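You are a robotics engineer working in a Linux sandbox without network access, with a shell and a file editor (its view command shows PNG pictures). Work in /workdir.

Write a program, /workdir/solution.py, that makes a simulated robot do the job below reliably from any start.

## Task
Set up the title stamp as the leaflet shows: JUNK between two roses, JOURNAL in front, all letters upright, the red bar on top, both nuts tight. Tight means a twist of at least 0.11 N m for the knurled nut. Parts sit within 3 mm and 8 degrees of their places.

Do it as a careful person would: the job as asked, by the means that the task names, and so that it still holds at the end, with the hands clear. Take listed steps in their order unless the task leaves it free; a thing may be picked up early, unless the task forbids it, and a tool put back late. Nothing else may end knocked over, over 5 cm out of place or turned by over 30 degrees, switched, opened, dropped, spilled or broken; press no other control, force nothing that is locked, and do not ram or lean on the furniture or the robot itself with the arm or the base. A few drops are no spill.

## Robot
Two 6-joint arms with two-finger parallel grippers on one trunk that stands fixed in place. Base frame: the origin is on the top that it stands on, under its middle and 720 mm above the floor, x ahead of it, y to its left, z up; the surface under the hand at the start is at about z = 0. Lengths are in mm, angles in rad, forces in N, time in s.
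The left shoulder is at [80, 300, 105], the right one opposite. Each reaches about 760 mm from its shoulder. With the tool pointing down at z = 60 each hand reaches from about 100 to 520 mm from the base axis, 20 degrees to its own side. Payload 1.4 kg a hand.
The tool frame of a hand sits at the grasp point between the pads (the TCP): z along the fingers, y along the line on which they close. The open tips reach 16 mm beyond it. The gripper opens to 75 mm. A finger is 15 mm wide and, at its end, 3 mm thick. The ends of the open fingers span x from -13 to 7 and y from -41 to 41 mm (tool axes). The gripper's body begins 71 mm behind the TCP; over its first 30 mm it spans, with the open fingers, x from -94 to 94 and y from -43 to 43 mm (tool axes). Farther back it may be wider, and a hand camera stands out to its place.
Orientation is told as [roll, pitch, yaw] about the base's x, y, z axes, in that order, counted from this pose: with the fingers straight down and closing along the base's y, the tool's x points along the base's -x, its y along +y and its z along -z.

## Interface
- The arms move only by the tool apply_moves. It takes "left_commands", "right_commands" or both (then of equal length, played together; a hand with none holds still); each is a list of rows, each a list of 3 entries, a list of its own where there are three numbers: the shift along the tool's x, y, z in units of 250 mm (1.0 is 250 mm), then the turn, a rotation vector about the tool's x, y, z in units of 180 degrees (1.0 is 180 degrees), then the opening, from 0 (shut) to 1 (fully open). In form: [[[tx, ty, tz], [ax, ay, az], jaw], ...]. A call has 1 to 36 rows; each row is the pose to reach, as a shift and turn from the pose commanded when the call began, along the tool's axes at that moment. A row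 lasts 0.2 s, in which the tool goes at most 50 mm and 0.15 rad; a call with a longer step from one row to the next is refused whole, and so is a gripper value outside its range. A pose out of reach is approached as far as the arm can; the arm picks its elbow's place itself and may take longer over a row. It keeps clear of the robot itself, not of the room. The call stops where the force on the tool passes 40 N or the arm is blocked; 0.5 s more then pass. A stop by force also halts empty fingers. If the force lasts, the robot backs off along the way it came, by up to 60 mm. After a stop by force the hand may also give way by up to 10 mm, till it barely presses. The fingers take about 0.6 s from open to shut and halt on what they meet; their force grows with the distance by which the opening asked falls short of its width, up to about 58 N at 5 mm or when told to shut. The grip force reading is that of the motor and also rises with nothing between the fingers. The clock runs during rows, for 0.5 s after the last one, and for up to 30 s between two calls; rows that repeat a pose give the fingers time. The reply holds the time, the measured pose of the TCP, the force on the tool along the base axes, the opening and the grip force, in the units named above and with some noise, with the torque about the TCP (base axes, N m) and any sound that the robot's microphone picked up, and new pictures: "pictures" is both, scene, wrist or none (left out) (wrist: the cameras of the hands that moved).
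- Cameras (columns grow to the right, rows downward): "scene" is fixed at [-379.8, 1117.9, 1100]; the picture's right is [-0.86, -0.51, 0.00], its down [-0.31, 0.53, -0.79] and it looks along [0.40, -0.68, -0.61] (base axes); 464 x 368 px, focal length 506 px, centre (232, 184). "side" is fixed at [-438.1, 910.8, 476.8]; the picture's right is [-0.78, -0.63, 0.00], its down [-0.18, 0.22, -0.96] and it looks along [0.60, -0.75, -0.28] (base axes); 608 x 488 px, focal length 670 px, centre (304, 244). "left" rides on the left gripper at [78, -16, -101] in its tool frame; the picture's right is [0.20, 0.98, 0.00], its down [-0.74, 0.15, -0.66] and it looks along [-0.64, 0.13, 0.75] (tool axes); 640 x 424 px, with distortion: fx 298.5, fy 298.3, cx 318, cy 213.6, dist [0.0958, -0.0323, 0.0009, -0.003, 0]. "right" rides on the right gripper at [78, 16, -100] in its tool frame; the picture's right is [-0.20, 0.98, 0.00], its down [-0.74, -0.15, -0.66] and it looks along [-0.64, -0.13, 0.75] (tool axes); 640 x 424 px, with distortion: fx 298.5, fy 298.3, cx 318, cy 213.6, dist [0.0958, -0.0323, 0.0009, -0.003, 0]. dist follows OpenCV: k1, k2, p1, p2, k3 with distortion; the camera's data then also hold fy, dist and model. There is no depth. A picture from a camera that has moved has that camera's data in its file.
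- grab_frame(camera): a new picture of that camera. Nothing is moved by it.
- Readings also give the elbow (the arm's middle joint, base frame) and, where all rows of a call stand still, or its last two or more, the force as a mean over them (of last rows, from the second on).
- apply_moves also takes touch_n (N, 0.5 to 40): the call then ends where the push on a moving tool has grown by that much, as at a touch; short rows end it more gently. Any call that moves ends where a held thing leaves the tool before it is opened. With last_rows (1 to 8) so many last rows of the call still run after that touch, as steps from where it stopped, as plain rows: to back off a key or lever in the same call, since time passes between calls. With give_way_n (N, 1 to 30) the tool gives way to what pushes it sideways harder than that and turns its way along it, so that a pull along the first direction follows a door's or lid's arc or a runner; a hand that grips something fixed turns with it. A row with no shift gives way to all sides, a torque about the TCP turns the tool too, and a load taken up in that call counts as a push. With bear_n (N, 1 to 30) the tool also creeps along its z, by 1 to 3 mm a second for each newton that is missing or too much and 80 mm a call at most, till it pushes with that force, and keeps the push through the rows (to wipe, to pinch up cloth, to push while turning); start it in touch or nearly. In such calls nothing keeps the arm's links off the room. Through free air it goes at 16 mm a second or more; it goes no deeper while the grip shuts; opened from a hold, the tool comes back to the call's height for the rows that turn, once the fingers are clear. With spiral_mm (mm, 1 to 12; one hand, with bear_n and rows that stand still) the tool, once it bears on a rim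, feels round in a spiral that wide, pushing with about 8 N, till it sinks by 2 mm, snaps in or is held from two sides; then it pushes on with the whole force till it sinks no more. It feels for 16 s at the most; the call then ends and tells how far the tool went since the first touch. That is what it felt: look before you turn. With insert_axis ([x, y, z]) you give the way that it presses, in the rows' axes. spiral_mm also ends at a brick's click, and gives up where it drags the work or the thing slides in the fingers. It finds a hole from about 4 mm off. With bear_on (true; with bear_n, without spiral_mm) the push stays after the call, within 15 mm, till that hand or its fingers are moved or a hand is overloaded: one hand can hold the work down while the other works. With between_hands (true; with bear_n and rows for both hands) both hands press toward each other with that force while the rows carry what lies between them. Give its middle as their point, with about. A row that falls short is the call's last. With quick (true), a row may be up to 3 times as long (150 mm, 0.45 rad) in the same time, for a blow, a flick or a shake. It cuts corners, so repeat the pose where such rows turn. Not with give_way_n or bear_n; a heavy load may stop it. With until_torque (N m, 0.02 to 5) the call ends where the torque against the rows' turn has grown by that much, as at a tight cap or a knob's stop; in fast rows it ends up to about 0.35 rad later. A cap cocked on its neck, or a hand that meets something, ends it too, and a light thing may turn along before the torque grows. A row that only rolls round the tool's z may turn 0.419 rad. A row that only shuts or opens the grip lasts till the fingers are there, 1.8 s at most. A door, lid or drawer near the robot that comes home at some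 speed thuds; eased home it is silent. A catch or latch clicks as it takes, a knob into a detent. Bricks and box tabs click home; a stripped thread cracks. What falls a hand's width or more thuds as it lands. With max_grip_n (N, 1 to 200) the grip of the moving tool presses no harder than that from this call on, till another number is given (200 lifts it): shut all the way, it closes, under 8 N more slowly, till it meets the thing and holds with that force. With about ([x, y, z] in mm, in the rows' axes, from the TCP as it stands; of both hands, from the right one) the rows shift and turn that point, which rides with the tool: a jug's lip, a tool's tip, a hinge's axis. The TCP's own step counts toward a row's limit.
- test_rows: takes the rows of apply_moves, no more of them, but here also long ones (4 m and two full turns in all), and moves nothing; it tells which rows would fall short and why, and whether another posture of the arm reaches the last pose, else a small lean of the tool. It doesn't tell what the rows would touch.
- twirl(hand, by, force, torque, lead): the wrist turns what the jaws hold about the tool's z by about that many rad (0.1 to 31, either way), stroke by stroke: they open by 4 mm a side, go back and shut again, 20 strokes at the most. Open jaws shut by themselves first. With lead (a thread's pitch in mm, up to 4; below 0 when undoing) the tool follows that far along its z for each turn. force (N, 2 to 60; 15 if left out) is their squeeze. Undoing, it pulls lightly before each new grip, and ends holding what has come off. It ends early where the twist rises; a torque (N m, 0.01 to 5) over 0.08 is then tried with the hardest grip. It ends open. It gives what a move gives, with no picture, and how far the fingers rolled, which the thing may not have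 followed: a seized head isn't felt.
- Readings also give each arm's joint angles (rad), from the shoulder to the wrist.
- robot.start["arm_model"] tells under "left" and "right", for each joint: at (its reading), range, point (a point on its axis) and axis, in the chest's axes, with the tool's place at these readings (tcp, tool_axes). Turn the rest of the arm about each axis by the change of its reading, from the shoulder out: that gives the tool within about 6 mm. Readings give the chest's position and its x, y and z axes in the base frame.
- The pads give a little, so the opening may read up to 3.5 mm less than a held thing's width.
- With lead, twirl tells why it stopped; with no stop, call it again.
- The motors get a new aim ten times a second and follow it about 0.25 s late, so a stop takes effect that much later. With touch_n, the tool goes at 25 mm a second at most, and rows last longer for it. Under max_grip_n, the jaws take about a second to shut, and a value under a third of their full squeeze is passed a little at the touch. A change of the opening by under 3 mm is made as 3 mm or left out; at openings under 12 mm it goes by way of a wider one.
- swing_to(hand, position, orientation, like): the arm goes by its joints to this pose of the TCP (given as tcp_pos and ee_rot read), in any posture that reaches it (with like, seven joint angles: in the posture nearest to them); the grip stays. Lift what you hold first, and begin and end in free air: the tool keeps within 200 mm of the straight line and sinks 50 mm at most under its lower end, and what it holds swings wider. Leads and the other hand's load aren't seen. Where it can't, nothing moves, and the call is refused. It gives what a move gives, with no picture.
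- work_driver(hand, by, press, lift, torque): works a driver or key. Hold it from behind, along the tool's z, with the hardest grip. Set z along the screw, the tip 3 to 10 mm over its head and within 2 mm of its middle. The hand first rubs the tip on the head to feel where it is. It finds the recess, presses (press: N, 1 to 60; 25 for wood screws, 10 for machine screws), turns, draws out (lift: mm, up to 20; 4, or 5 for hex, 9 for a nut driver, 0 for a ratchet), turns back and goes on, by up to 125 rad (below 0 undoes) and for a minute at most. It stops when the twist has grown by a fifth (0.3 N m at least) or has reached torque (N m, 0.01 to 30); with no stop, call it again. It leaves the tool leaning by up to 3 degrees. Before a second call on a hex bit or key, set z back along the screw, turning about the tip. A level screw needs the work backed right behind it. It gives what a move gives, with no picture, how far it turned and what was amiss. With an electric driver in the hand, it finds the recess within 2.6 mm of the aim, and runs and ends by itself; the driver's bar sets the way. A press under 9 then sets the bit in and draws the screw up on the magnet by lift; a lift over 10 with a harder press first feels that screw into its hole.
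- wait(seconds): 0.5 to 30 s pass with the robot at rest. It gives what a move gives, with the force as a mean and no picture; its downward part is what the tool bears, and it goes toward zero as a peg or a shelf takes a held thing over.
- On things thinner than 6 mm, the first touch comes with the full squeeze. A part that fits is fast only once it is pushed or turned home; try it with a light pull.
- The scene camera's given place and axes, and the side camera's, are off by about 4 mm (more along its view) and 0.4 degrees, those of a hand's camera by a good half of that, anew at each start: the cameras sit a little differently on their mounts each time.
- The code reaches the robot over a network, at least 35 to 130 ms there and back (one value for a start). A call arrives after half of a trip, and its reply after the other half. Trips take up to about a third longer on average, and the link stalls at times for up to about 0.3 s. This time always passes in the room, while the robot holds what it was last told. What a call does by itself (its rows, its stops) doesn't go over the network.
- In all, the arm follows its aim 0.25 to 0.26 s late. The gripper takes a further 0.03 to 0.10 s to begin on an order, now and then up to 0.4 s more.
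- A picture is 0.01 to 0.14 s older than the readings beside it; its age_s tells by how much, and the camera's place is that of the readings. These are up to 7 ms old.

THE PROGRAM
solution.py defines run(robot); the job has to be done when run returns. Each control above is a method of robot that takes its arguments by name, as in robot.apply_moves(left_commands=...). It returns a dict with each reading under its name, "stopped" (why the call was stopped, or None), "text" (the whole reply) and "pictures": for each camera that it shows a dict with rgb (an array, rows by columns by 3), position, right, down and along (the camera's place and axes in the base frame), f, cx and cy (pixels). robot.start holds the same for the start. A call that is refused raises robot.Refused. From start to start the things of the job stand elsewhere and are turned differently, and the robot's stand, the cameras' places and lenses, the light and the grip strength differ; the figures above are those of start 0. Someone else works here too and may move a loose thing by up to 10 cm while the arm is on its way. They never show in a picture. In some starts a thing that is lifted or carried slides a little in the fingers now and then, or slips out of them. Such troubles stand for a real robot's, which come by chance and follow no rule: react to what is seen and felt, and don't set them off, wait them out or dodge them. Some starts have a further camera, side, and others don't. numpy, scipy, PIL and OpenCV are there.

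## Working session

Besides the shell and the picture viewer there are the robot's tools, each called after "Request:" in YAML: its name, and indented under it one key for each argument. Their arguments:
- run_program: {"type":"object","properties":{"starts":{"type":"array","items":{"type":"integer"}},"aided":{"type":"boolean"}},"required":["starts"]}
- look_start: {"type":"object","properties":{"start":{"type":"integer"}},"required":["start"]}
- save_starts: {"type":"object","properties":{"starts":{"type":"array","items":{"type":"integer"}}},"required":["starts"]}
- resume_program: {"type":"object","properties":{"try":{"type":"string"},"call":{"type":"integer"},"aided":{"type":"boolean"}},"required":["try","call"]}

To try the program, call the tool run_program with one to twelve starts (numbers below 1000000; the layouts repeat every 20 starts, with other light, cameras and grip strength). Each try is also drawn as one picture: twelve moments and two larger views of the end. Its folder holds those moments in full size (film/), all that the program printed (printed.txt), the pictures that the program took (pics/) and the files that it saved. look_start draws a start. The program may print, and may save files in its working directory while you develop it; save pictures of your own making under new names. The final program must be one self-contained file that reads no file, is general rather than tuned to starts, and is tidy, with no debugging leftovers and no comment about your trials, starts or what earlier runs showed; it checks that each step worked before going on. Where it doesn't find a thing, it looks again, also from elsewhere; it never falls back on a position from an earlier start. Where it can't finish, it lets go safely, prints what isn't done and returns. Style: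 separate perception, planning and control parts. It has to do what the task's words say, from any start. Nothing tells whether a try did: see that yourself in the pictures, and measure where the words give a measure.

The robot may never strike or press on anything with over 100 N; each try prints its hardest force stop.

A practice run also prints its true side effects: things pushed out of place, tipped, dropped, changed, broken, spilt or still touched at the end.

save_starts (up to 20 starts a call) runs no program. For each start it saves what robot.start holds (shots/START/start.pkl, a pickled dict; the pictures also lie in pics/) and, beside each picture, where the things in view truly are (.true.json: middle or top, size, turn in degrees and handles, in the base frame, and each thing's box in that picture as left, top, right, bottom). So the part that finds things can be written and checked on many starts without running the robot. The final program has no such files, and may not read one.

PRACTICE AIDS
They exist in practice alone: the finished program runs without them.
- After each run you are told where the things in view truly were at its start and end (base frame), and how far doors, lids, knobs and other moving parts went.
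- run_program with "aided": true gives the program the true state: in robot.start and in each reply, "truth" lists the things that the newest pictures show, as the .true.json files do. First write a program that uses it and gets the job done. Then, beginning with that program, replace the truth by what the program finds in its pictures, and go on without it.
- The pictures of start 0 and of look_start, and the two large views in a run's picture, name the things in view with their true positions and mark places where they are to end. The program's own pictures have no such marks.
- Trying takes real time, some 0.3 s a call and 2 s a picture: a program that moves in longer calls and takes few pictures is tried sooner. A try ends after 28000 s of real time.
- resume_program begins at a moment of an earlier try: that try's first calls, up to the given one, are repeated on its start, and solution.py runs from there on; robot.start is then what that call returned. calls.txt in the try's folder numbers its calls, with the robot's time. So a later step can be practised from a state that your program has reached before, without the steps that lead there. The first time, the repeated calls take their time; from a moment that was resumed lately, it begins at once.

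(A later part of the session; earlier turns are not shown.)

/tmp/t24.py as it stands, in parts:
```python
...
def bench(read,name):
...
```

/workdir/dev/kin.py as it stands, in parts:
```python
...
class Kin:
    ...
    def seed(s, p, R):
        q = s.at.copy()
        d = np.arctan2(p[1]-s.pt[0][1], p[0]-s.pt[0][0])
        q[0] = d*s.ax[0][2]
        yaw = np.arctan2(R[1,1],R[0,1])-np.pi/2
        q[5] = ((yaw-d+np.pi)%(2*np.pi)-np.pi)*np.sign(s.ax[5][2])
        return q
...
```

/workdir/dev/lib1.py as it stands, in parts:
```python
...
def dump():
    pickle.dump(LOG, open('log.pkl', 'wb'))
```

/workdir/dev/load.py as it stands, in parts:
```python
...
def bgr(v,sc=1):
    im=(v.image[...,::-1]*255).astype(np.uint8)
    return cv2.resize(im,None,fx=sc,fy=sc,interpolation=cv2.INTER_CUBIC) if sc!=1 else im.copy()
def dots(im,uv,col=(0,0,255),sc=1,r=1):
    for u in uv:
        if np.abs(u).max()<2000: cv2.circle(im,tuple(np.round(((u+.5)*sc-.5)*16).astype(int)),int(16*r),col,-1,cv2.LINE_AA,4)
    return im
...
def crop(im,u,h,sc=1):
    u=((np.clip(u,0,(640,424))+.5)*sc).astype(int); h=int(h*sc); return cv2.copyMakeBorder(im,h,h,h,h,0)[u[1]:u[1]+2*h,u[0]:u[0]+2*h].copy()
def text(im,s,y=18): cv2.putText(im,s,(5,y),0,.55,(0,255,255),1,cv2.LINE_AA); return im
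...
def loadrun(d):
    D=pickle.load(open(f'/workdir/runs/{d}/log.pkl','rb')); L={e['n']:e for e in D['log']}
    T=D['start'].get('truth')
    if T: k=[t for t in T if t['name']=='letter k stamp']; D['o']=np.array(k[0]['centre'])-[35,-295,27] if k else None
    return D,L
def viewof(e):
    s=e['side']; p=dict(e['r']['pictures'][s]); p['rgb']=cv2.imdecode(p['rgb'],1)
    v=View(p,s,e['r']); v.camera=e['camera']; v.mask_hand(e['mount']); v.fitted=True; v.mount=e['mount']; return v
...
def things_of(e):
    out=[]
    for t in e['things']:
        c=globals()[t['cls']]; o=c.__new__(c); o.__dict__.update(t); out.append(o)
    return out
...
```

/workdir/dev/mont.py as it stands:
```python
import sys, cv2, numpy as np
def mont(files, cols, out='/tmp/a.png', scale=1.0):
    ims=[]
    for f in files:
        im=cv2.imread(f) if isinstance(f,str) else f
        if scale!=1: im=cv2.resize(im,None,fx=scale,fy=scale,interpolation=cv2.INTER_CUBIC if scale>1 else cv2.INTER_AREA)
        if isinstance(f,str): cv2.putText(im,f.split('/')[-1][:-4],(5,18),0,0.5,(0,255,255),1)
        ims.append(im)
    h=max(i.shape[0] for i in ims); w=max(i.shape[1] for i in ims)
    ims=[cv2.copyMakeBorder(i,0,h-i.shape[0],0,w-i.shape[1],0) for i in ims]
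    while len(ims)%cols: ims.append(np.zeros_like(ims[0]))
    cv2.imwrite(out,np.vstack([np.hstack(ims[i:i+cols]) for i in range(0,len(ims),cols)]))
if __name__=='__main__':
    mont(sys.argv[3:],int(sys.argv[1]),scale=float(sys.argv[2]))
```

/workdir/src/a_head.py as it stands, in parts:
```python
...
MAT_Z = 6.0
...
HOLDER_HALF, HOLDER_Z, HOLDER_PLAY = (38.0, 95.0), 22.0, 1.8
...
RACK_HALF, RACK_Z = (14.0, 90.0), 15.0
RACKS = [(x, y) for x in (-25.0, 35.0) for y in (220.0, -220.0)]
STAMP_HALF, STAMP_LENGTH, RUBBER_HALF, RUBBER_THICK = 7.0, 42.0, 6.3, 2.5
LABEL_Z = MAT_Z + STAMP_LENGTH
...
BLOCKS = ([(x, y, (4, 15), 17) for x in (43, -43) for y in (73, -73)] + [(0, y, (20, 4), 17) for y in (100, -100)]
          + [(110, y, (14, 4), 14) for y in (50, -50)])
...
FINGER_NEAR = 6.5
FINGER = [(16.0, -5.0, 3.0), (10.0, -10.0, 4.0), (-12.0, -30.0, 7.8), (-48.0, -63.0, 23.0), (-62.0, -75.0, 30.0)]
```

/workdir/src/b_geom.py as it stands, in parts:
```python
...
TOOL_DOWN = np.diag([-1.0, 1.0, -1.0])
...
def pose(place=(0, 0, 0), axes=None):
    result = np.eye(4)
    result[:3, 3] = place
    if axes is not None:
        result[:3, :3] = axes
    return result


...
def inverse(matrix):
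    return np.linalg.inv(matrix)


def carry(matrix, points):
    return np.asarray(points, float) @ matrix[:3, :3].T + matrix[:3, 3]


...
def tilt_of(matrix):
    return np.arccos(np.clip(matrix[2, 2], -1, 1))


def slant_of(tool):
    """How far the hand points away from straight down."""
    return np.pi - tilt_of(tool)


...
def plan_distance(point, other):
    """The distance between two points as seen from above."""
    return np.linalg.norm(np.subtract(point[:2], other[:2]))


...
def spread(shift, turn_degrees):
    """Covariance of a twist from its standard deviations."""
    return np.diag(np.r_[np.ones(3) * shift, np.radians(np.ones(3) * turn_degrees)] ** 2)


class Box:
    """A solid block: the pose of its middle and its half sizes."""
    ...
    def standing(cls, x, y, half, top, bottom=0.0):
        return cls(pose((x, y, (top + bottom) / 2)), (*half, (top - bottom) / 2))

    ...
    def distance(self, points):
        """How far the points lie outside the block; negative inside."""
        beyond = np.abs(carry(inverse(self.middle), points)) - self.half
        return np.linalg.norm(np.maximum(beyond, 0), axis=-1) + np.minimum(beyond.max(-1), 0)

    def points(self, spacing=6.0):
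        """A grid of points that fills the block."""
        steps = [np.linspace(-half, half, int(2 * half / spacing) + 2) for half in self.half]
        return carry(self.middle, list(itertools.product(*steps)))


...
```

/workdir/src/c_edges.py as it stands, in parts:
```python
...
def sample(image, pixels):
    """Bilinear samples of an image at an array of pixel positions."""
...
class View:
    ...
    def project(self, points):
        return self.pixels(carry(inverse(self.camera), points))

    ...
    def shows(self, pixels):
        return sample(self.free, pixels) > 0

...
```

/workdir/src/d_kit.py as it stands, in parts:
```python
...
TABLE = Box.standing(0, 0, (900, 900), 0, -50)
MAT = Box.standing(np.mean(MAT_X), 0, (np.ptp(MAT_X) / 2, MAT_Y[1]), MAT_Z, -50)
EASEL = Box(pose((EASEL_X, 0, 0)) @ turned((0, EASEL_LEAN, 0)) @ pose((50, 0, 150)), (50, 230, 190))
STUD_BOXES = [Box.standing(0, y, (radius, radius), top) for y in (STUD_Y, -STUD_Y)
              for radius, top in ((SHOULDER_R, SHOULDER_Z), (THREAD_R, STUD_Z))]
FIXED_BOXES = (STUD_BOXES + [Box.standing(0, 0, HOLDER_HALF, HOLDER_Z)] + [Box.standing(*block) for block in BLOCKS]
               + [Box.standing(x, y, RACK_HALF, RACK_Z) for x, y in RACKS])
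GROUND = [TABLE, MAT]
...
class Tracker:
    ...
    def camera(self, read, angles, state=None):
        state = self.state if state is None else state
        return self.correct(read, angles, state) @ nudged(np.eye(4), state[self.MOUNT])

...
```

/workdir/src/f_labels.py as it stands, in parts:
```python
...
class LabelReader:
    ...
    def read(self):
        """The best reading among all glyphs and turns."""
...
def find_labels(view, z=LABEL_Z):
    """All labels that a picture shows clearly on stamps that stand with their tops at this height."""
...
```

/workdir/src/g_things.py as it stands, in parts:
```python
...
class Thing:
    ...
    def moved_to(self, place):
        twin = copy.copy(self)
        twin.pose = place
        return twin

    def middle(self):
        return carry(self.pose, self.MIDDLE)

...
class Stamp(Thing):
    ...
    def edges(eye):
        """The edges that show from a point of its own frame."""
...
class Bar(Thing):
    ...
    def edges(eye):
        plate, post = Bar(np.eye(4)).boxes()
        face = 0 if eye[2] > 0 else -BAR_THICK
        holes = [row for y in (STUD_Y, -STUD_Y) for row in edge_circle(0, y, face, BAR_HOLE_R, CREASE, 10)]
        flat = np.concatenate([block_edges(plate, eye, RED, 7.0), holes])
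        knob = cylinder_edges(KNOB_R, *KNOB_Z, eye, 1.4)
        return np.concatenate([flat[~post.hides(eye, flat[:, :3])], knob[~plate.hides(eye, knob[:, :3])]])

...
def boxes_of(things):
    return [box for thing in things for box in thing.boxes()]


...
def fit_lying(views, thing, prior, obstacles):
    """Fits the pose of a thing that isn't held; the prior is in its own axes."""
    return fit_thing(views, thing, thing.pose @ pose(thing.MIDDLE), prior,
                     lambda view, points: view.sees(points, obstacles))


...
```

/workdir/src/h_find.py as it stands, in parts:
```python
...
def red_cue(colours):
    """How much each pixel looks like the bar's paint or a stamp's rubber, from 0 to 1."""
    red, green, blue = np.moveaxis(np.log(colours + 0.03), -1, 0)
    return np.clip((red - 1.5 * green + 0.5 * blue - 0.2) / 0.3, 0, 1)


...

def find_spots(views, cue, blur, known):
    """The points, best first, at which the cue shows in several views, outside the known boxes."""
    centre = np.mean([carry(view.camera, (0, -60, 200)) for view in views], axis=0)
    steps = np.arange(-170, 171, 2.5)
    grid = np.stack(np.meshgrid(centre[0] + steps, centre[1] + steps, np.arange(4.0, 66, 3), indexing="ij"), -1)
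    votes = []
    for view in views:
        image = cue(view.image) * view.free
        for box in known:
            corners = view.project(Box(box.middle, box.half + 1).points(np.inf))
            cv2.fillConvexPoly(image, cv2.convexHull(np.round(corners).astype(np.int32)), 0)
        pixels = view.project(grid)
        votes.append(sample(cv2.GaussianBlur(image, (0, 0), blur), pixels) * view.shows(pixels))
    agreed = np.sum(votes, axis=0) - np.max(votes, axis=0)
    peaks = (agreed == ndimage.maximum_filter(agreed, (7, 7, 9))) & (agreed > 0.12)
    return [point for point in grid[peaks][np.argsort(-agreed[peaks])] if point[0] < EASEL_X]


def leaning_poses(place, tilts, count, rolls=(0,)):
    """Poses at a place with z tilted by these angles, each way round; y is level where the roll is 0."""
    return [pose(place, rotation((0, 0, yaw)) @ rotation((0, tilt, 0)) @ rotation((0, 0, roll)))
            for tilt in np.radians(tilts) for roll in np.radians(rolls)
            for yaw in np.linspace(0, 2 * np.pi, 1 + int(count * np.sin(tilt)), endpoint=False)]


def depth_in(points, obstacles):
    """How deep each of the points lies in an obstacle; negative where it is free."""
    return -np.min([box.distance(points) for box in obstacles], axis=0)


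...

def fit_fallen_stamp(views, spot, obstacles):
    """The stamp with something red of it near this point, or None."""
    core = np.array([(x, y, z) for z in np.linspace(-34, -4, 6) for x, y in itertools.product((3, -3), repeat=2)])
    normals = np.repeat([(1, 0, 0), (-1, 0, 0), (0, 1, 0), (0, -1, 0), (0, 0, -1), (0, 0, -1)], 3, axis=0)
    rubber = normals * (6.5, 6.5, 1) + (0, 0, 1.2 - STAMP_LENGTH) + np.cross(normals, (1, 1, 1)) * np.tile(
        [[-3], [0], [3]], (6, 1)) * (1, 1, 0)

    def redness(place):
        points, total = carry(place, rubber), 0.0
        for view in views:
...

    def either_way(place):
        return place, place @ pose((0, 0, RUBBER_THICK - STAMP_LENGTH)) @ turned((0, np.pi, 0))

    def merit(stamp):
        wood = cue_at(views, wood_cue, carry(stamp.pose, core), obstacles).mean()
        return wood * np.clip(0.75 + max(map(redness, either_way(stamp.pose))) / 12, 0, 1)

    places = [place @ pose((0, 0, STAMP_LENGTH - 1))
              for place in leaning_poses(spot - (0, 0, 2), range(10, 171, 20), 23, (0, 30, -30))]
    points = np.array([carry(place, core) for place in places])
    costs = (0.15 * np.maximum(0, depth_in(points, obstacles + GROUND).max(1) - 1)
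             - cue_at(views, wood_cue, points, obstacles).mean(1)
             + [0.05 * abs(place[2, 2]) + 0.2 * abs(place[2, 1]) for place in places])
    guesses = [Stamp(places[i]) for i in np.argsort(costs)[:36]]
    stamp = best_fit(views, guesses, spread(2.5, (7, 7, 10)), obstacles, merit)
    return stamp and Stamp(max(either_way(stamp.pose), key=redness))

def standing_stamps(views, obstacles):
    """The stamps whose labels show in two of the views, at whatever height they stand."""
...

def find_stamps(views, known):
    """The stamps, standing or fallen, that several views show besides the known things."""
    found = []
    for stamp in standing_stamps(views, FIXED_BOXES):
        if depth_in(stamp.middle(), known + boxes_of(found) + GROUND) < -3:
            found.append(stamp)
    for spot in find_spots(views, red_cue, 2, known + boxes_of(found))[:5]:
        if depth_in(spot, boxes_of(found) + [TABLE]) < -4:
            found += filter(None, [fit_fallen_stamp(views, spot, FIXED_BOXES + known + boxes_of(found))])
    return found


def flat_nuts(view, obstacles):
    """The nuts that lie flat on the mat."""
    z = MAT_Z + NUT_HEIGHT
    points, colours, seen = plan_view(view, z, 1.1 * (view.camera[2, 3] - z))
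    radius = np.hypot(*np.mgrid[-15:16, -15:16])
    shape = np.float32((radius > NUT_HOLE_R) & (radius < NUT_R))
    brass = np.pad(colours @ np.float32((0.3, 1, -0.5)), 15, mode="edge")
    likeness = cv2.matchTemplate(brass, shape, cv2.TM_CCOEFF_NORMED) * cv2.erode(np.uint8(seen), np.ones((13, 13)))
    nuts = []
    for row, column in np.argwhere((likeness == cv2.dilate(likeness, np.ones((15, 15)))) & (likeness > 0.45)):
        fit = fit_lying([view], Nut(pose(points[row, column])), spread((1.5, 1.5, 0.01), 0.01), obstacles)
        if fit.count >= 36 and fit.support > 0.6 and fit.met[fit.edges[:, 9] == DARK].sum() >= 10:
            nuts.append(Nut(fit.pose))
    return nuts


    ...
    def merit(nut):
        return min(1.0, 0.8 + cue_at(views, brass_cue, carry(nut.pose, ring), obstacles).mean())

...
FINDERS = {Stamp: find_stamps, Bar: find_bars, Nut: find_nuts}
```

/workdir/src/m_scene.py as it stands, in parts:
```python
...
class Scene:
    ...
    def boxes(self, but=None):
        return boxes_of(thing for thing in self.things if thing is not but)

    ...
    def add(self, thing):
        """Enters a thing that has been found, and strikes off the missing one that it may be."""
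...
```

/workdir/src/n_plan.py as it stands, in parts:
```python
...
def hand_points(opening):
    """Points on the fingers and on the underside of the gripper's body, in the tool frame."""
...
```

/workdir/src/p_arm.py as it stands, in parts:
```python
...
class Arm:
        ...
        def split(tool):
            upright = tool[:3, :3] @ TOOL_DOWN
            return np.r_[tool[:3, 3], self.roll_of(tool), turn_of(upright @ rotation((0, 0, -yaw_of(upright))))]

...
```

```bash
cd /workdir && export OMP_NUM_THREADS=1 && cat > /tmp/g7.py <<'EOF'
exec(open('/workdir/dev/load.py').read())
np.set_printoptions(precision=0)
for d in sys.argv[1:]:
    D,L=loadrun(d); o=D['o']; last=None
    for n,e in L.items():
        if 'tool' not in e or e.get('camera') is None: continue
        sl=np.degrees(slant_of(e['tool']))
        if sl>25 and (e['r']['stopped'] or (d=='021_start32' and n in (225,226,227))):
            tool=e['tool']; g=inverse(tool); nuts=[np.array(t['centre'])-o for t in e['r']['truth'] if 'nut' in t['name']]
            nuts=[c for c in nuts if np.linalg.norm(c-tool[:3,3])<150]
            w=e['r'][e['side']+'_width']; P=carry(tool,hand_points(round(w))); k=P[:,2].argmin()
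            print(d[4:],n,f'slant {sl:.0f} w{w:.0f}',tool[:3,3],'x-axis z %.2f'%tool[2,0],'low %.0f'%P[k,2],hand_points(round(w))[k],'nut top in tool',[carry(g,c+(0,0,5.5)) for c in nuts],'held' if e['load'] else '')
    del D,L
EOF
python3 /tmp/g7.py 021_start32 021_start17 021_start28 021_start21 021_start22 021_start24 021_start26 2>&1 | cut -c1-170 | head -50
```

```text
start32 216 slant 37 w26 [ 115. -263.   32.] x-axis z 0.61 low 16 [ -5. -16.  16.] nut top in tool [array([-94.,   9., -54.])] 
start32 217 slant 38 w26 [ 114. -264.   32.] x-axis z 0.61 low 16 [ -5. -16.  16.] nut top in tool [array([-94.,   8., -54.])] 
start32 218 slant 38 w26 [ 112. -265.   32.] x-axis z 0.62 low 16 [ -5. -16.  16.] nut top in tool [array([-95.,   5., -55.])] 
start32 219 slant 38 w26 [ 112. -265.   32.] x-axis z 0.62 low 15 [ -5. -16.  16.] nut top in tool [array([-94.,   5., -56.])] 
start32 223 slant 38 w26 [ 115. -263.   32.] x-axis z 0.61 low 16 [ -5. -16.  16.] nut top in tool [array([-94.,   8., -54.])] 
start32 224 slant 38 w26 [ 111. -265.   32.] x-axis z 0.62 low 16 [ -5. -16.  16.] nut top in tool [array([-95.,   4., -56.])] 
start32 225 slant 37 w26 [ 116. -262.   24.] x-axis z 0.61 low 8 [ -5. -16.  16.] nut top in tool [array([-89.,   6., -60.])] 
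start32 226 slant 37 w15 [ 116. -262.   23.] x-axis z 0.60 low 7 [ -5. -10.  16.] nut top in tool [array([-88.,   0., -60.])] 
start32 227 slant 37 w15 [ 117. -261.   70.] x-axis z 0.60 low 54 [-5. 10. 16.] nut top in tool [array([-89.,   0., -60.])] held
start17 1367 slant 37 w26 [114. 248.  30.] x-axis z 0.60 low 14 [-5. 16. 16.] nut top in tool [array([-25.,  15.,  -3.])] 
start28 197 slant 44 w26 [115. 272.  33.] x-axis z 0.69 low 18 [-5. 16. 16.] nut top in tool [array([73., 11., 91.])] 
start28 198 slant 43 w26 [115. 272.  33.] x-axis z 0.69 low 17 [-5. 16. 16.] nut top in tool [array([74., 11., 90.])] 
start28 199 slant 43 w26 [114. 272.  33.] x-axis z 0.69 low 17 [-5. 16. 16.] nut top in tool [array([74., 11., 90.])] 
start28 200 slant 44 w26 [114. 272.  33.] x-axis z 0.69 low 17 [-5. 16. 16.] nut top in tool [array([74., 11., 91.])] 
start28 204 slant 43 w26 [114. 271.  32.] x-axis z 0.69 low 17 [-5. 16. 16.] nut top in tool [array([73., 10., 90.])] 
start28 205 slant 44 w26 [114. 271.  33.] x-axis z 0.69 low 17 [-5. 16. 16.] nut top in tool [array([73., 10., 90.])] 
start28 206 slant 44 w26 [114. 271.  33.] x-axis z 0.69 low 18 [-5. 16. 16.] nut top in tool [array([73., 10., 91.])] 
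start28 207 slant 44 w26 [113. 271.  33.] x-axis z 0.69 low 18 [-5. 16. 16.] nut top in tool [array([72., 10., 91.])] 
start28 211 slant 43 w26 [114. 273.  31.] x-axis z 0.68 low 16 [-5. 16. 16.] nut top in tool [array([76., 10., 90.])] 
start28 212 slant 43 w26 [114. 273.  32.] x-axis z 0.68 low 16 [-5. 16. 16.] nut top in tool [array([76., 10., 90.])] 
start28 213 slant 43 w26 [114. 273.  32.] x-axis z 0.68 low 16 [-5. 16. 16.] nut top in tool [array([76., 10., 90.])] 
start28 214 slant 43 w26 [113. 273.  32.] x-axis z 0.68 low 16 [-5. 16. 16.] nut top in tool [array([76.,  9., 90.])] 
start28 218 slant 43 w26 [113. 271.  32.] x-axis z 0.68 low 17 [-5. 16. 16.] nut top in tool [array([74., 10., 89.])] 
start28 219 slant 44 w26 [113. 271.  33.] x-axis z 0.69 low 18 [-5. 16. 16.] nut top in tool [array([73., 10., 90.])] 
start28 220 slant 44 w26 [113. 271.  33.] x-axis z 0.69 low 17 [-5. 16. 16.] nut top in tool [array([73., 10., 90.])] 
start28 221 slant 44 w26 [113. 271.  33.] x-axis z 0.69 low 18 [-5. 16. 16.] nut top in tool [array([72., 10., 91.])] 
start28 225 slant 43 w26 [113. 272.  32.] x-axis z 0.68 low 16 [-5. 16. 16.] nut top in tool [array([75.,  9., 89.])] 
start28 226 slant 43 w26 [113. 272.  32.] x-axis z 0.68 low 17 [-5. 16. 16.] nut top in tool [array([75., 10., 90.])] 
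start28 227 slant 43 w26 [113. 272.  32.] x-axis z 0.69 low 17 [-5. 16. 16.] nut top in tool [array([74., 10., 90.])] 
start28 228 slant 43 w26 [113. 272.  32.] x-axis z 0.69 low 17 [-5. 16. 16.] nut top in tool [array([74., 10., 90.])] 
```

```bash
cd /workdir && export OMP_NUM_THREADS=1 && cat > /tmp/g8.py <<'EOF'
exec(open('/workdir/dev/load.py').read())
import json
ims=[]
for s in sorted(glob.glob('/workdir/shots/*/start.pkl'))[:20]:
    st=pickle.load(open(s,'rb'))
    if 'side' not in st['pictures']: continue
    p=st['pictures']['side']; A=np.array([p['right'],p['down'],p['along']])
    side='left' if p['position'][1]>0 else 'right'
    tool=pose(st[side+'_tcp_pos'],Rotation.from_euler('xyz',st[side+'_ee_rot']).as_matrix()@TOOL_DOWN)
    def px(P): q=(carry(tool,P)-p['position'])@A.T; return q[:,:2]/q[:,2:]*p['f']+(p['cx'],p['cy'])
    im=cv2.resize(np.ascontiguousarray(p['rgb'][...,::-1]),None,fx=4,fy=4,interpolation=cv2.INTER_CUBIC)
    im=(255*(im/255)**.6).astype(np.uint8)
    y=37.5*(1 if side=='left' else -1)
    dots(im,px(np.array([(f,y,z) for z,f,t in FINGER]+[(6.5,y,16),(6.5,y,-62)])),(0,0,255),4,2); dots(im,px(np.array([(-94,y,-53),(94,y,-71)])),(0,255,0),4,2)
    ims.append(crop(im,px(np.array([[0,0,-60.]]))[0],80,4))
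    if len(ims)==4: break
mont(ims,2,scale=.9)
EOF
python3 /tmp/g8.py
```

```text
(no output)
```

View /tmp/a.png

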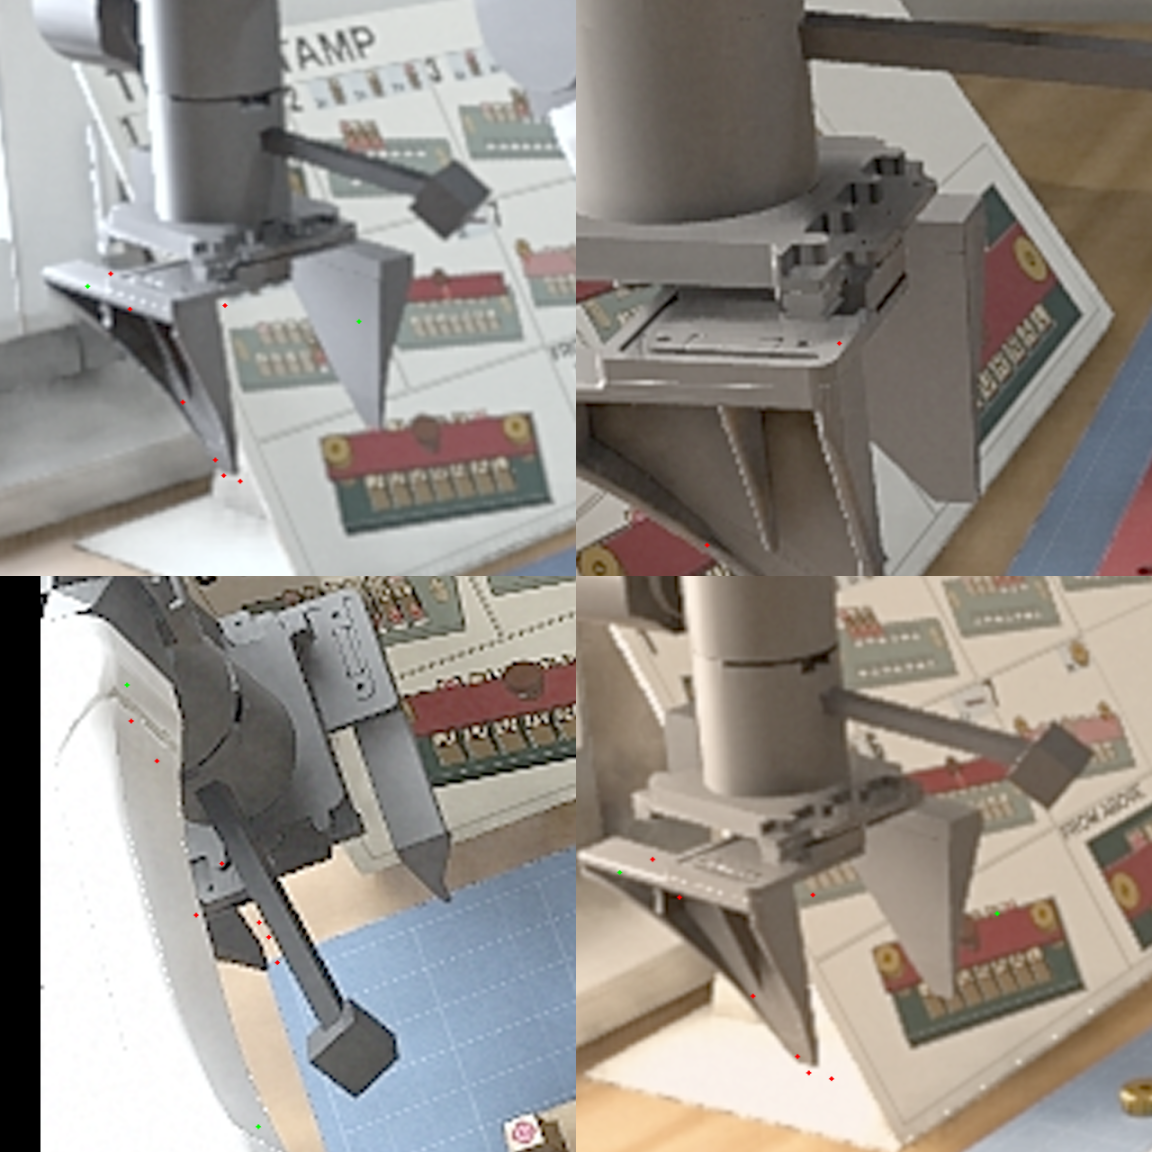

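```bash
cd /workdir && export OMP_NUM_THREADS=1 && python3 - <<'EOF'
p='src/a_head.py'; s=open(p).read()
s=s.replace("FINGER = [(16.0, -5.0, 3.0), (10.0, -10.0, 4.0), (-12.0, -30.0, 7.8), (-48.0, -63.0, 23.0), (-62.0, -75.0, 30.0)]",
"FINGER = [(16.0, -5.0, 3.0), (10.0, -10.0, 4.0), (-12.0, -30.0, 7.8), (-41.0, -57.0, 20.0), (-53.0, -94.0, 30.0),\n          (-62.0, -94.0, 30.0)]")
open(p,'w').write(s)
EOF
cat > /tmp/g9.py <<'EOF'
# benchmark cases: triples of search views with what truly lies near them
exec(open('/workdir/dev/load.py').read())
import random
random.seed(0); C=[]
KEY={'stamp':Stamp,'nut':Nut,'bar':Bar}
for d in sys.argv[2:]:
    D,L=loadrun(d); o=D['o']; ns=sorted(n for n,e in L.items() if e.get('camera') is not None and e['tool'][2,3]>120 and e['r'][e['side']+'_width']<1 and n>14)
    i=0; per=collections.Counter(); neg=[]
    while i+2<len(ns):
        E=[L[n] for n in ns[i:i+3]]
        if max(plan_distance(e['tool'][:3,3],E[1]['tool'][:3,3]) for e in E)>15 or len({e['side'] for e in E})>1: i+=1; continue
        i+=3; T=things_of(E[2]); U={}
        for e in E:
            for t in e['r']['truth']:
                k=[v for s,v in KEY.items() if s in t['name'].split()[-1]]
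                if not k: continue
                c=np.array(t['centre'])-o; mid=lambda x: carry(x.pose,(0,0,12)) if isinstance(x,Bar) else x.middle()
                if min([np.linalg.norm(mid(x)-c) for x in T if isinstance(x,k[0])]+[99])>6: U[t['name'],tuple(c.round())]=(k[0].__name__,c,t['tilt'],plan_distance(c,E[1]['tool'][:3,3]))
        near={k:u for k,u in U.items() if u[3]<75}
        case=dict(run=d,n=E[0]['n'],E=[{**e,'r':{k:v for k,v in e['r'].items() if k!='text'}} for e in E],U=U)
        if near:
            key=(tuple(sorted(near)),tuple((E[1]['tool'][:2,3]/25).round()))
            if not per[key]: C.append(case)
            per[key]+=1
        else: neg.append(case)
    C+=random.sample(neg,min(5,len(neg))); del D,L
pickle.dump(C,open(sys.argv[1],'wb')); print(len(C))
EOF
python3 /tmp/g9.py /tmp/bench.pkl 021_start{17,19,21,22,24,25,26,28,31,32,34,36} 2>&1 | tail -3; ls -la /tmp/bench.pkl
cat > /tmp/g10.py <<'EOF'
exec(open('/workdir/dev/load.py').read())
C=pickle.load(open('/tmp/bench.pkl','rb')); kind=globals()[sys.argv[1]]; part=int(sys.argv[2]); stats=collections.Counter(); t0=time.time()
sel=[int(a) for a in sys.argv[3:]]
for i,c in enumerate(C):
    if (sel and i not in sel) or (not sel and i%2!=part): continue
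    near=[u for u in c['U'].values() if u[3]<75]
    if near and not any(u[0]==kind.__name__ for u in near): continue
    V=[viewof(e) for e in c['E']]; T=things_of(c['E'][2]); F=FINDERS[kind](V,boxes_of(T)); s=''
    U=[u for u in c['U'].values() if u[0]==kind.__name__]; hit=set()
    for f in F:
        mid=carry(f.pose,(0,0,12)) if kind is Bar else f.middle(); k=min(range(len(U)),key=lambda k:np.linalg.norm(U[k][1]-mid),default=None)
        if kind is Bar and any(isinstance(t,Bar) for t in T): continue
        dd=99 if k is None else np.linalg.norm(U[k][1]-mid); dt=0 if k is None else np.degrees(tilt_of(f.pose))-U[k][2]
        if kind is Nut and k is not None and abs(dt)>90: dt=180-np.degrees(tilt_of(f.pose))-U[k][2]
        if dd<3 and abs(dt)<10: hit.add(k)
        else: s+=f' BAD{mid.round().astype(int).tolist()} t{np.degrees(tilt_of(f.pose)):.0f} d{dd:.0f} dt{dt:.0f}'; stats['bad']+=1
    for k,u in enumerate(U):
        if u[3]<75:
            stats['hit' if k in hit else 'miss']+=1
            if k not in hit: s+=f' MISS{u[1].round().astype(int).tolist()} t{u[2]} off{u[3]:.0f}'
    if s: print(i,c['run'][-2:],c['n'],s,flush=True)
print(dict(stats),round(time.time()-t0))
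EOF
(python3 /tmp/g10.py Stamp 0 > /tmp/o0 2>&1 & python3 /tmp/g10.py Stamp 1 > /tmp/o1 2>&1; wait); sort -n /tmp/o0 /tmp/o1 | cut -c1-130
```

```text
160
-rw-r--r-- 1 agent agent 190986366 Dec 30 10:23 /tmp/bench.pkl
{'hit': 25, 'miss': 21, 'bad': 2} 192
{'hit': 28, 'miss': 20, 'bad': 4} 215
1 17 27  MISS[-34, 145, 27] t34 off48
4 17 275  MISS[87, -77, 23] t118 off75
5 17 294  MISS[87, -77, 23] t118 off71
6 17 395  MISS[87, -77, 23] t118 off5
7 17 1198  MISS[-34, 145, 27] t34 off6
8 17 1205  MISS[-34, 145, 27] t34 off70
10 17 1261  MISS[87, -77, 23] t118 off55
11 17 1268  MISS[87, -77, 23] t118 off51
15 17 1456  MISS[86, -76, 23] t116 off53
16 17 1468  MISS[86, -76, 23] t116 off48
17 17 1475  MISS[86, -76, 23] t116 off7
18 17 1478  MISS[86, -76, 23] t116 off74
19 17 1494  MISS[86, -76, 23] t116 off71
61 25 172  MISS[113, 271, 13] t90 off3
86 31 87  MISS[-25, -295, 27] t0 off6
87 31 91  BAD[-44, -244, 27] t0 d54 dt0 MISS[-25, -295, 27] t0 off19
88 31 95  BAD[-45, -245, 27] t0 d54 dt0 BAD[-45, -195, 27] t0 d102 dt0 MISS[-25, -295, 27] t0 off72
89 31 101  MISS[-25, -295, 27] t0 off63
90 31 106  MISS[-25, -295, 27] t0 off73
93 31 281  MISS[-25, -195, 27] t0 off8
94 31 285  MISS[-25, -295, 27] t0 off69 MISS[-25, -195, 27] t0 off32
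95 31 288  MISS[-25, -195, 27] t0 off57
96 31 291  MISS[-25, -195, 27] t0 off52
97 31 294  MISS[-25, -195, 27] t0 off74
98 31 620  BAD[-92, -259, 13] t88 d20 dt-2 MISS[-72, -259, 13] t90 off35
99 31 637  BAD[117, -270, 13] t90 d19 dt0 MISS[136, -270, 13] t90 off29
100 31 652  BAD[119, -278, 27] t0 d20 dt0 MISS[139, -278, 27] t0 off33
116 32 408  MISS[-134, -65, 7] t90 off6
139 36 228  MISS[-21, 164, 36] t36 off27
140 36 239  MISS[-21, 164, 36] t36 off72
141 36 249  MISS[-21, 164, 36] t36 off74
143 36 337  MISS[-21, 163, 35] t38 off18
144 36 340  MISS[-21, 163, 35] t38 off26
145 36 343  MISS[-21, 163, 35] t38 off65
146 36 347  MISS[-21, 163, 35] t38 off72
147 36 1292  MISS[-21, -33, 29] t90 off10
148 36 1298  MISS[-21, -33, 29] t90 off70
149 36 1321  MISS[-21, -33, 29] t90 off4
153 36 1430  MISS[-20, -36, 29] t90 off60
154 36 1460  MISS[-20, -38, 29] t90 off58
```

```bash
cd /workdir && export OMP_NUM_THREADS=1 && python3 - <<'EOF'
import pickle
C=pickle.load(open('/tmp/bench.pkl','rb')); C=[c for c in C if not c['run'].endswith('31')]; pickle.dump(C,open('/tmp/bench.pkl','wb'))
print([(i,c['run'][-2:],c['n']) for i,c in enumerate(C) if (c['run'][-2:],c['n']) in (('36',337),('36',1292),('32',408),('17',1198),('17',395),('25',172))])
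EOF
cat > /tmp/g11.py <<'EOF'
exec(open('/workdir/dev/load.py').read())
C=pickle.load(open('/tmp/bench.pkl','rb')); kind=globals()[sys.argv[1]]; ims=[]
for a in sys.argv[2:]:
    c=[c for c in C if f"{c['run'][-2:]}:{c['n']}"==a][0]; V=[viewof(e) for e in c['E']]; F=FINDERS[kind](V,boxes_of(things_of(c['E'][2])))
    U=sorted((u for u in c['U'].values() if u[0]==kind.__name__),key=lambda u:u[3]); cc=U[0][1] if U and U[0][3]<75 else F[0].middle()
    for v in V:
        im=bgr(v,2)
        for f in F:
            e=f.edges(carry(inverse(f.pose),v.camera[:3,3])); dots(im,v.project(carry(f.pose,e[:,:3])),(0,255,0),2)
        ims.append(text(crop(im,v.project(cc),60 if kind is not Bar else 180,2),a))
mont(ims,6,scale=1 if kind is not Bar else .33)
EOF
python3 /tmp/g11.py Stamp 36:337 36:1292 32:408 17:1198
```

```text
[(6, '17', 395), (7, '17', 1198), (61, '25', 172), (91, '32', 408), (118, '36', 337), (122, '36', 1292)]
```

View /tmp/a.png

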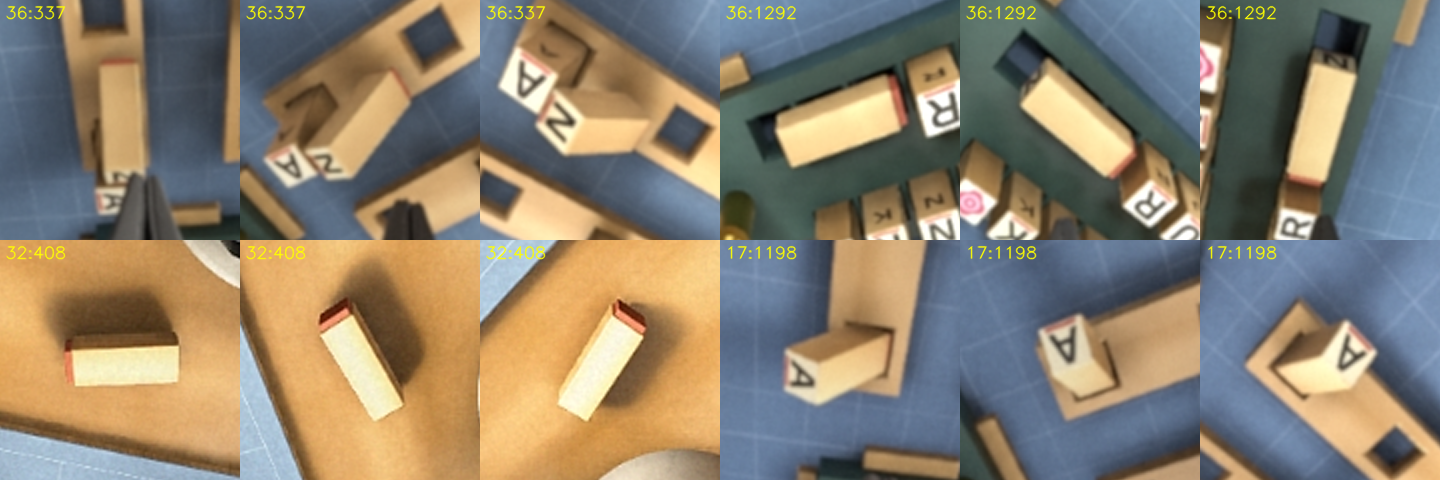

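```bash
cd /workdir && export OMP_NUM_THREADS=1 && python3 - <<'EOF'
p='src/h_find.py'; s=open(p).read()
a=s.index('def find_spots('); b=s.index('def leaning_poses(')
s=s[:a]+'''def find_spots(views, cue, blur, known, before_mat=False):
    """The points, best first, at which the cue shows in several views, outside the known boxes.

    before_mat: a view counts only where it sees the point against the mat.
    """
    centre = np.mean([carry(view.camera, (0, -60, 200)) for view in views], axis=0)
    steps = np.arange(-170, 171, 2.5)
    grid = np.stack(np.meshgrid(centre[0] + steps, centre[1] + steps, np.arange(4.0, 66, 3), indexing="ij"), -1)
    votes = []
    for view in views:
        image, eye = cue(view.image) * view.free, view.camera[:3, 3]
        for box in known:
            corners = view.project(Box(box.middle, box.half + 1).points(30))
            cv2.fillConvexPoly(image, cv2.convexHull(np.round(corners).astype(np.int32)), 0)
        pixels = view.project(grid)
        votes.append(sample(cv2.GaussianBlur(image, (0, 0), blur), pixels) * view.shows(pixels))
        if before_mat:
            behind = eye + (grid - eye) * (eye[2] - MAT_Z) / (eye[2] - grid[..., 2:])
            votes[-1] *= ((behind > MAT.low + 8) & (behind < MAT.high - 8))[..., :2].all(-1)
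    agreed = np.sum(votes, axis=0) - np.max(votes, axis=0)
    peaks = (agreed == ndimage.maximum_filter(agreed, (7, 7, 9))) & (agreed > 0.12)
    return [point for point in grid[peaks][np.argsort(-agreed[peaks])] if EASEL.distance(point) > 0]


'''+s[b:]
s=s.replace('''def fit_fallen_stamp(views, spot, obstacles):
    """The stamp with something red of it near this point, or None."""''','''def fit_fallen_stamp(views, spot, depths, obstacles):
    """The stamp that passes through this point at about one of these depths below its top, or None."""''')
s=s.replace('''    places = [place @ pose((0, 0, STAMP_LENGTH - 1))
              for place in leaning_poses(spot - (0, 0, 2), range(10, 171, 20), 23, (0, 30, -30))]''','''    places = [place @ pose((0, 0, depth)) for depth in depths
              for place in leaning_poses(spot - (0, 0, 2), range(10, 171, 20), 23, (0, 30, -30))]''')
a=s.index('def find_stamps('); b=s.index('def flat_nuts(')
s=s[:a]+'''def find_stamps(views, known):
    """The stamps, standing or fallen, that several views show besides the known things."""
    found = []

    def others():
        return known + boxes_of(found)

    def try_spots(spots, depths):
        for spot in spots:
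            if depth_in(spot, boxes_of(found) + [TABLE]) < -4:
                found.extend(filter(None, [fit_fallen_stamp(views, spot, depths, FIXED_BOXES + others())]))

    for stamp in standing_stamps(views, FIXED_BOXES):
        if depth_in(stamp.middle(), others() + GROUND) < -3:
            fit = fit_lying(views, stamp, spread(0.7, 1), FIXED_BOXES + others())
            if fit.support > 0.6:
                found.append(stamp)
            else:
                try_spots([stamp.pose[:3, 3]], [0])
    try_spots(find_spots(views, red_cue, 2, others())[:5], [STAMP_LENGTH - 1])
    try_spots(find_spots(views, wood_cue, 4, others() + WOODEN_BOXES, True)[:2], [8, 20, 32])
    return found


'''+s[b:]
open(p,'w').write(s)
p='src/d_kit.py'; s=open(p).read()
s=s.replace('''FIXED_BOXES = (STUD_BOXES + [Box.standing(0, 0, HOLDER_HALF, HOLDER_Z)] + [Box.standing(*block) for block in BLOCKS]
               + [Box.standing(x, y, RACK_HALF, RACK_Z) for x, y in RACKS])''','''WOODEN_BOXES = [Box.standing(*block) for block in BLOCKS] + [Box.standing(x, y, RACK_HALF, RACK_Z) for x, y in RACKS]
FIXED_BOXES = STUD_BOXES + WOODEN_BOXES + [Box.standing(0, 0, HOLDER_HALF, HOLDER_Z)]''')
open(p,'w').write(s)
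p='src/h_find.py'; s=open(p).read()
s=s.replace("others() + WOODEN_BOXES, True)","others() + WOODEN_BOXES + STUD_BOXES, True)")
open(p,'w').write(s)
EOF
cat > /tmp/g12.py <<'EOF'
exec(open('/workdir/dev/load.py').read())
np.set_printoptions(precision=0)
C=pickle.load(open('/tmp/bench.pkl','rb'))
_f=fit_fallen_stamp
def fit_fallen_stamp(v,spot,depths,ob):
    r=_f(v,spot,depths,ob); print('  spot',spot,depths,'->',r and (r.middle(),round(np.degrees(tilt_of(r.pose)))),'best',_best); return r
_b=best_fit
def best_fit(views,guesses,prior,obstacles,merit):
    global _best
    def fitted(thing, covariance):
        fit = fit_lying(views, thing, covariance, obstacles); thing = thing.moved_to(fit.pose)
        inside = depth_in(np.concatenate([box.points() for box in thing.boxes()]), obstacles + GROUND).max()
        return fit.support * merit(thing) - 0.05 * max(0, abs(inside) - 1) - 3 / (fit.count + 1), thing, fit.support, merit(thing), inside, fit.count
    fits = sorted((fitted(g, prior) for g in guesses), key=lambda e: -e[0]); r=max((fitted(e[1], prior / 5) for e in fits[:4]), key=lambda e: e[0])
    _best=f'{r[0]:.2f} {r[1].middle()} t{np.degrees(tilt_of(r[1].pose)):.0f} sup{r[2]:.2f} mer{r[3]:.2f} in{r[4]:.1f} n{r[5]}'
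    return r[1] if r[0]>.5 else None
for a in sys.argv[1:]:
    c=[c for c in C if f"{c['run'][-2:]}:{c['n']}"==a][0]; V=[viewof(e) for e in c['E']]
    print(a,[(u[1],u[2]) for u in c['U'].values() if u[3]<100]); F=find_stamps(V,boxes_of(things_of(c['E'][2]))); print('  found',[(f.glyph,f.middle()) for f in F])
EOF
python3 /tmp/g12.py 36:337 36:1292 32:408 17:1198 17:395 25:172 2>&1 | cut -c1-170
```

```text
36:337 [(array([-21., 163.,  35.]), 38)]
  spot [-16. 159.  46.] [8, 20, 32] -> None best 0.26 [-20. 161.  37.] t143 sup0.81 mer0.45 in2.7 n130
  spot [14. 89. 19.] [8, 20, 32] -> None best -0.14 [  0. 100.  16.] t64 sup0.50 mer0.50 in7.8 n58
  found []
36:1292 [(array([-21., -33.,  29.]), 90)]
  spot [-19. -43.  28.] [8, 20, 32] -> (array([-21., -33.,  29.]), 90) best 0.81 [-21. -33.  29.] t90 sup0.90 mer0.93 in-0.0 n174
  spot [ 3. 12. 16.] [8, 20, 32] -> None best -0.25 [-12.   2.  26.] t24 sup0.64 mer0.49 in11.0 n47
  found [(None, array([-21., -33.,  29.]))]
32:408 [(array([-134.,  -65.,    7.]), 90)]
  found []
17:1198 [(array([-34., 145.,  27.]), 34)]
  spot [115. 218.  19.] [8, 20, 32] -> None best 0.21 [115. 223.  27.] t135 sup0.50 mer0.60 in-1.7 n50
  spot [ 90. 220.  52.] [8, 20, 32] -> None best -0.16 [ 99. 222.  35.] t34 sup0.49 mer0.57 in-8.0 n34
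  found []
17:395 [(array([ 87., -77.,  23.]), 118)]
  spot [ 92. -90.  37.] [41.0] -> None best 0.16 [ 96. -70.  29.] t105 sup0.37 mer0.55 in0.7 n71
  spot [ 79. -80.  22.] [8, 20, 32] -> (array([ 87., -76.,  23.]), 118) best 0.78 [ 87. -76.  23.] t118 sup0.81 mer0.98 in0.0 n152
  spot [ 34. -45.  22.] [8, 20, 32] -> None best -0.18 [ 30. -36.  30.] t114 sup0.58 mer0.41 in8.1 n47
  found [(None, array([ 87., -76.,  23.]))]
25:172 [(array([113, 271,  13]), 90)]
  spot [104. 275.  13.] [8, 20, 32] -> (array([113., 271.,  13.]), 89) best 0.53 [113. 271.  13.] t89 sup0.89 mer0.61 in0.4 n170
  spot [104. 158.  25.] [8, 20, 32] -> None best 0.21 [102. 157.  30.] t149 sup0.42 mer0.65 in-0.5 n45
  found [(None, array([113., 271.,  13.]))]
```

```bash
cd /workdir && export OMP_NUM_THREADS=1 && cat > /tmp/g13.py <<'EOF'
exec(open('/workdir/dev/load.py').read())
C=pickle.load(open('/tmp/bench.pkl','rb')); ims=[]
def tint(c): r,g,b=np.moveaxis(np.log(c+.03),-1,0); return r-1.5*g+.5*b
for a in sys.argv[1:]:
    c=[c for c in C if f"{c['run'][-2:]}:{c['n']}"==a][0]; V=[viewof(e) for e in c['E']]; U=sorted(c['U'].values(),key=lambda u:u[3]); known=boxes_of(things_of(c['E'][2]))
    for v in V:
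        w=copy.copy(v); t=tint(v.image); w.image=np.repeat(np.clip((t+.1)/.6,0,1)[...,None],3,2)
        for box in known: cv2.polylines(w.image,[cv2.convexHull(np.round(v.project(Box(box.middle,box.half+1).points(30))).astype(np.int32))],True,(0,1,0))
        ims.append(text(crop(bgr(w,2),v.project(U[0][1]),60,2),a))
    print(a,[[(l.glyph,round(l.score,2),l.pose[:3,3].round()) for z in (LABEL_Z,LABEL_Z+13) for l in find_labels(v,z) if plan_distance(l.pose[:3,3],U[0][1])<30 and depth_in(l.pose[:3,3],known)<-1] for v in V])
mont(ims,6)
EOF
python3 /tmp/g13.py 36:337 36:1292 32:408 17:1198 17:395 25:172 2>&1 | cut -c1-300
```

```text
36:337 [[], [], [('A', np.float32(0.83), array([-30., 137.,  61.]))]]
36:1292 [[], [('R', np.float32(0.86), array([-26.,  -7.,  61.]))], []]
32:408 [[], [], []]
17:1198 [[], [('A', np.float32(0.88), array([-47., 146.,  48.]))], [('A', np.float32(0.85), array([-46., 144.,  48.]))]]
17:395 [[], [], []]
25:172 [[], [], []]
```

View /tmp/a.png

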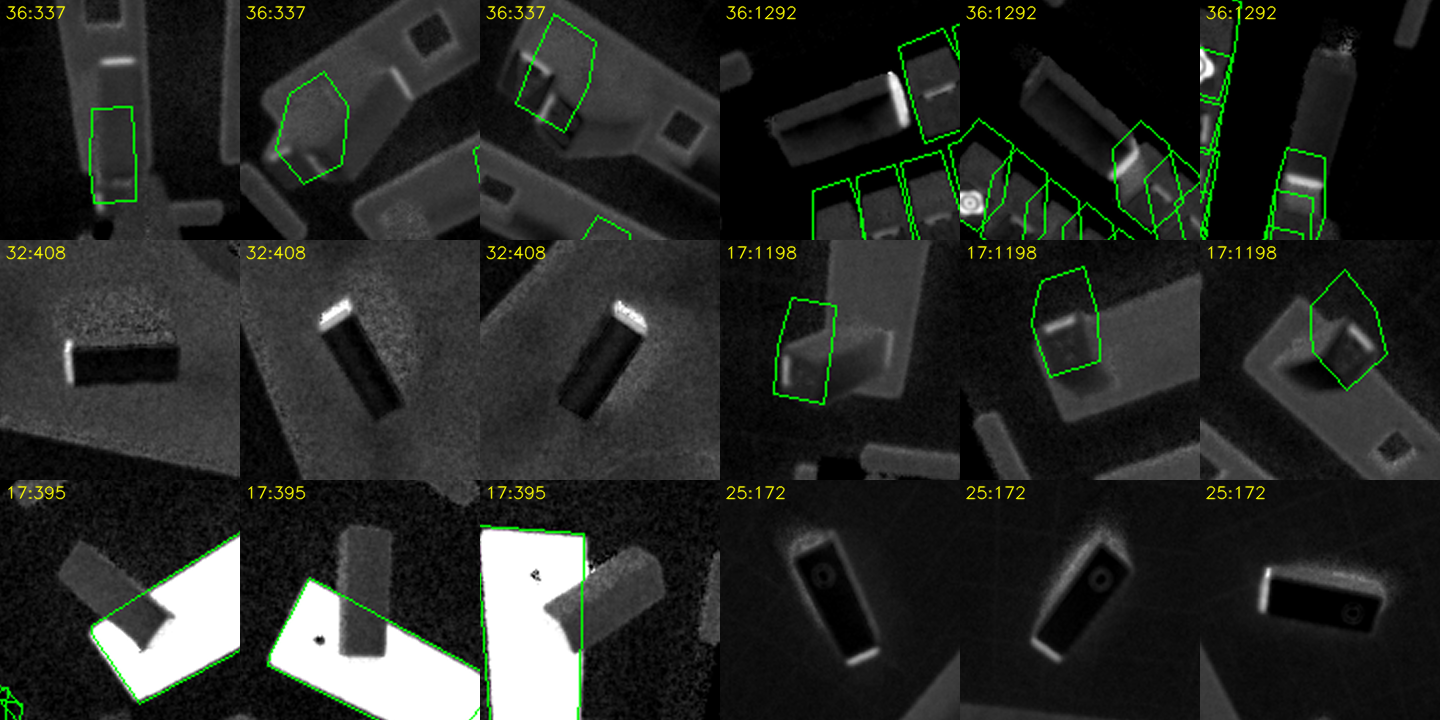

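```bash
cd /workdir && export OMP_NUM_THREADS=1 && python3 - <<'EOF'
p='src/h_find.py'; s=open(p).read()
s=s.replace("np.clip((red - 1.5 * green + 0.5 * blue - 0.2) / 0.3, 0, 1)","np.clip((red - 1.5 * green + 0.5 * blue - 0.14) / 0.18, 0, 1)")
s=s.replace("np.arange(4.0, 66, 3)","np.arange(5.0, 66, 3)")
open(p,'w').write(s)
EOF
(python3 /tmp/g10.py Stamp 0 > /tmp/o0 2>&1 & python3 /tmp/g10.py Stamp 1 > /tmp/o1 2>&1; wait); sort -n /tmp/o0 /tmp/o1 | cut -c1-130
```

```text
{'hit': 33, 'miss': 6, 'bad': 1} 497
{'hit': 34, 'miss': 5} 434
1 17 27  MISS[-34, 145, 27] t34 off48
7 17 1198  MISS[-34, 145, 27] t34 off6
8 17 1205  MISS[-34, 145, 27] t34 off70
73 28 178  BAD[20, 120, 17] t91 d5 dt1 MISS[21, 117, 13] t90 off75
114 36 228  MISS[-21, 164, 36] t36 off27
115 36 239  MISS[-21, 164, 36] t36 off72
116 36 249  MISS[-21, 164, 36] t36 off74
118 36 337  MISS[-21, 163, 35] t38 off18
119 36 340  MISS[-21, 163, 35] t38 off26
120 36 343  MISS[-21, 163, 35] t38 off65
121 36 347  MISS[-21, 163, 35] t38 off72
```

```bash
cd /workdir && export OMP_NUM_THREADS=1 && python3 /tmp/g12.py 36:337 36:340 36:343 17:1198 2>&1 | cut -c1-170
```

```text
36:337 [(array([-21., 163.,  35.]), 38)]
  spot [-21. 179.  20.] [41.0] -> None best 0.38 [-20. 163.  35.] t37 sup0.83 mer0.68 in4.4 n135
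  spot [-16. 159.  44.] [8, 20, 32] -> None best 0.44 [-20. 161.  37.] t143 sup0.81 mer0.67 in2.7 n130
  spot [14. 89. 20.] [8, 20, 32] -> None best -0.04 [ -6. 100.  17.] t93 sup0.57 mer0.43 in5.6 n60
  found []
36:340 [(array([-21., 163.,  35.]), 38)]
  spot [-22. 133.  50.] [8, 20, 32] -> None best 0.06 [-29. 143.  58.] t48 sup0.37 mer0.45 in2.2 n69
  spot [-17. 158.  47.] [8, 20, 32] -> None best 0.35 [-20. 161.  37.] t143 sup0.78 mer0.58 in2.6 n146
  found []
36:343 [(array([-21., 163.,  35.]), 38)]
  spot [-22. 179.  20.] [41.0] -> None best 0.30 [-20. 163.  35.] t37 sup0.79 mer0.63 in4.4 n112
  spot [-17. 162.  44.] [8, 20, 32] -> None best 0.30 [-20. 163.  35.] t37 sup0.79 mer0.63 in4.4 n110
  spot [ -9. 154.  29.] [8, 20, 32] -> None best 0.19 [-15. 162.  27.] t80 sup0.42 mer0.60 in1.3 n56
  found []
17:1198 [(array([-34., 145.,  27.]), 34)]
  spot [112. 218.  23.] [8, 20, 32] -> None best 0.26 [113. 222.  29.] t37 sup0.52 mer0.62 in-0.8 n49
  spot [ 87. 220.  56.] [8, 20, 32] -> None best -0.42 [ 95. 221.  39.] t35 sup0.38 mer0.55 in-11.7 n32
  found []
```

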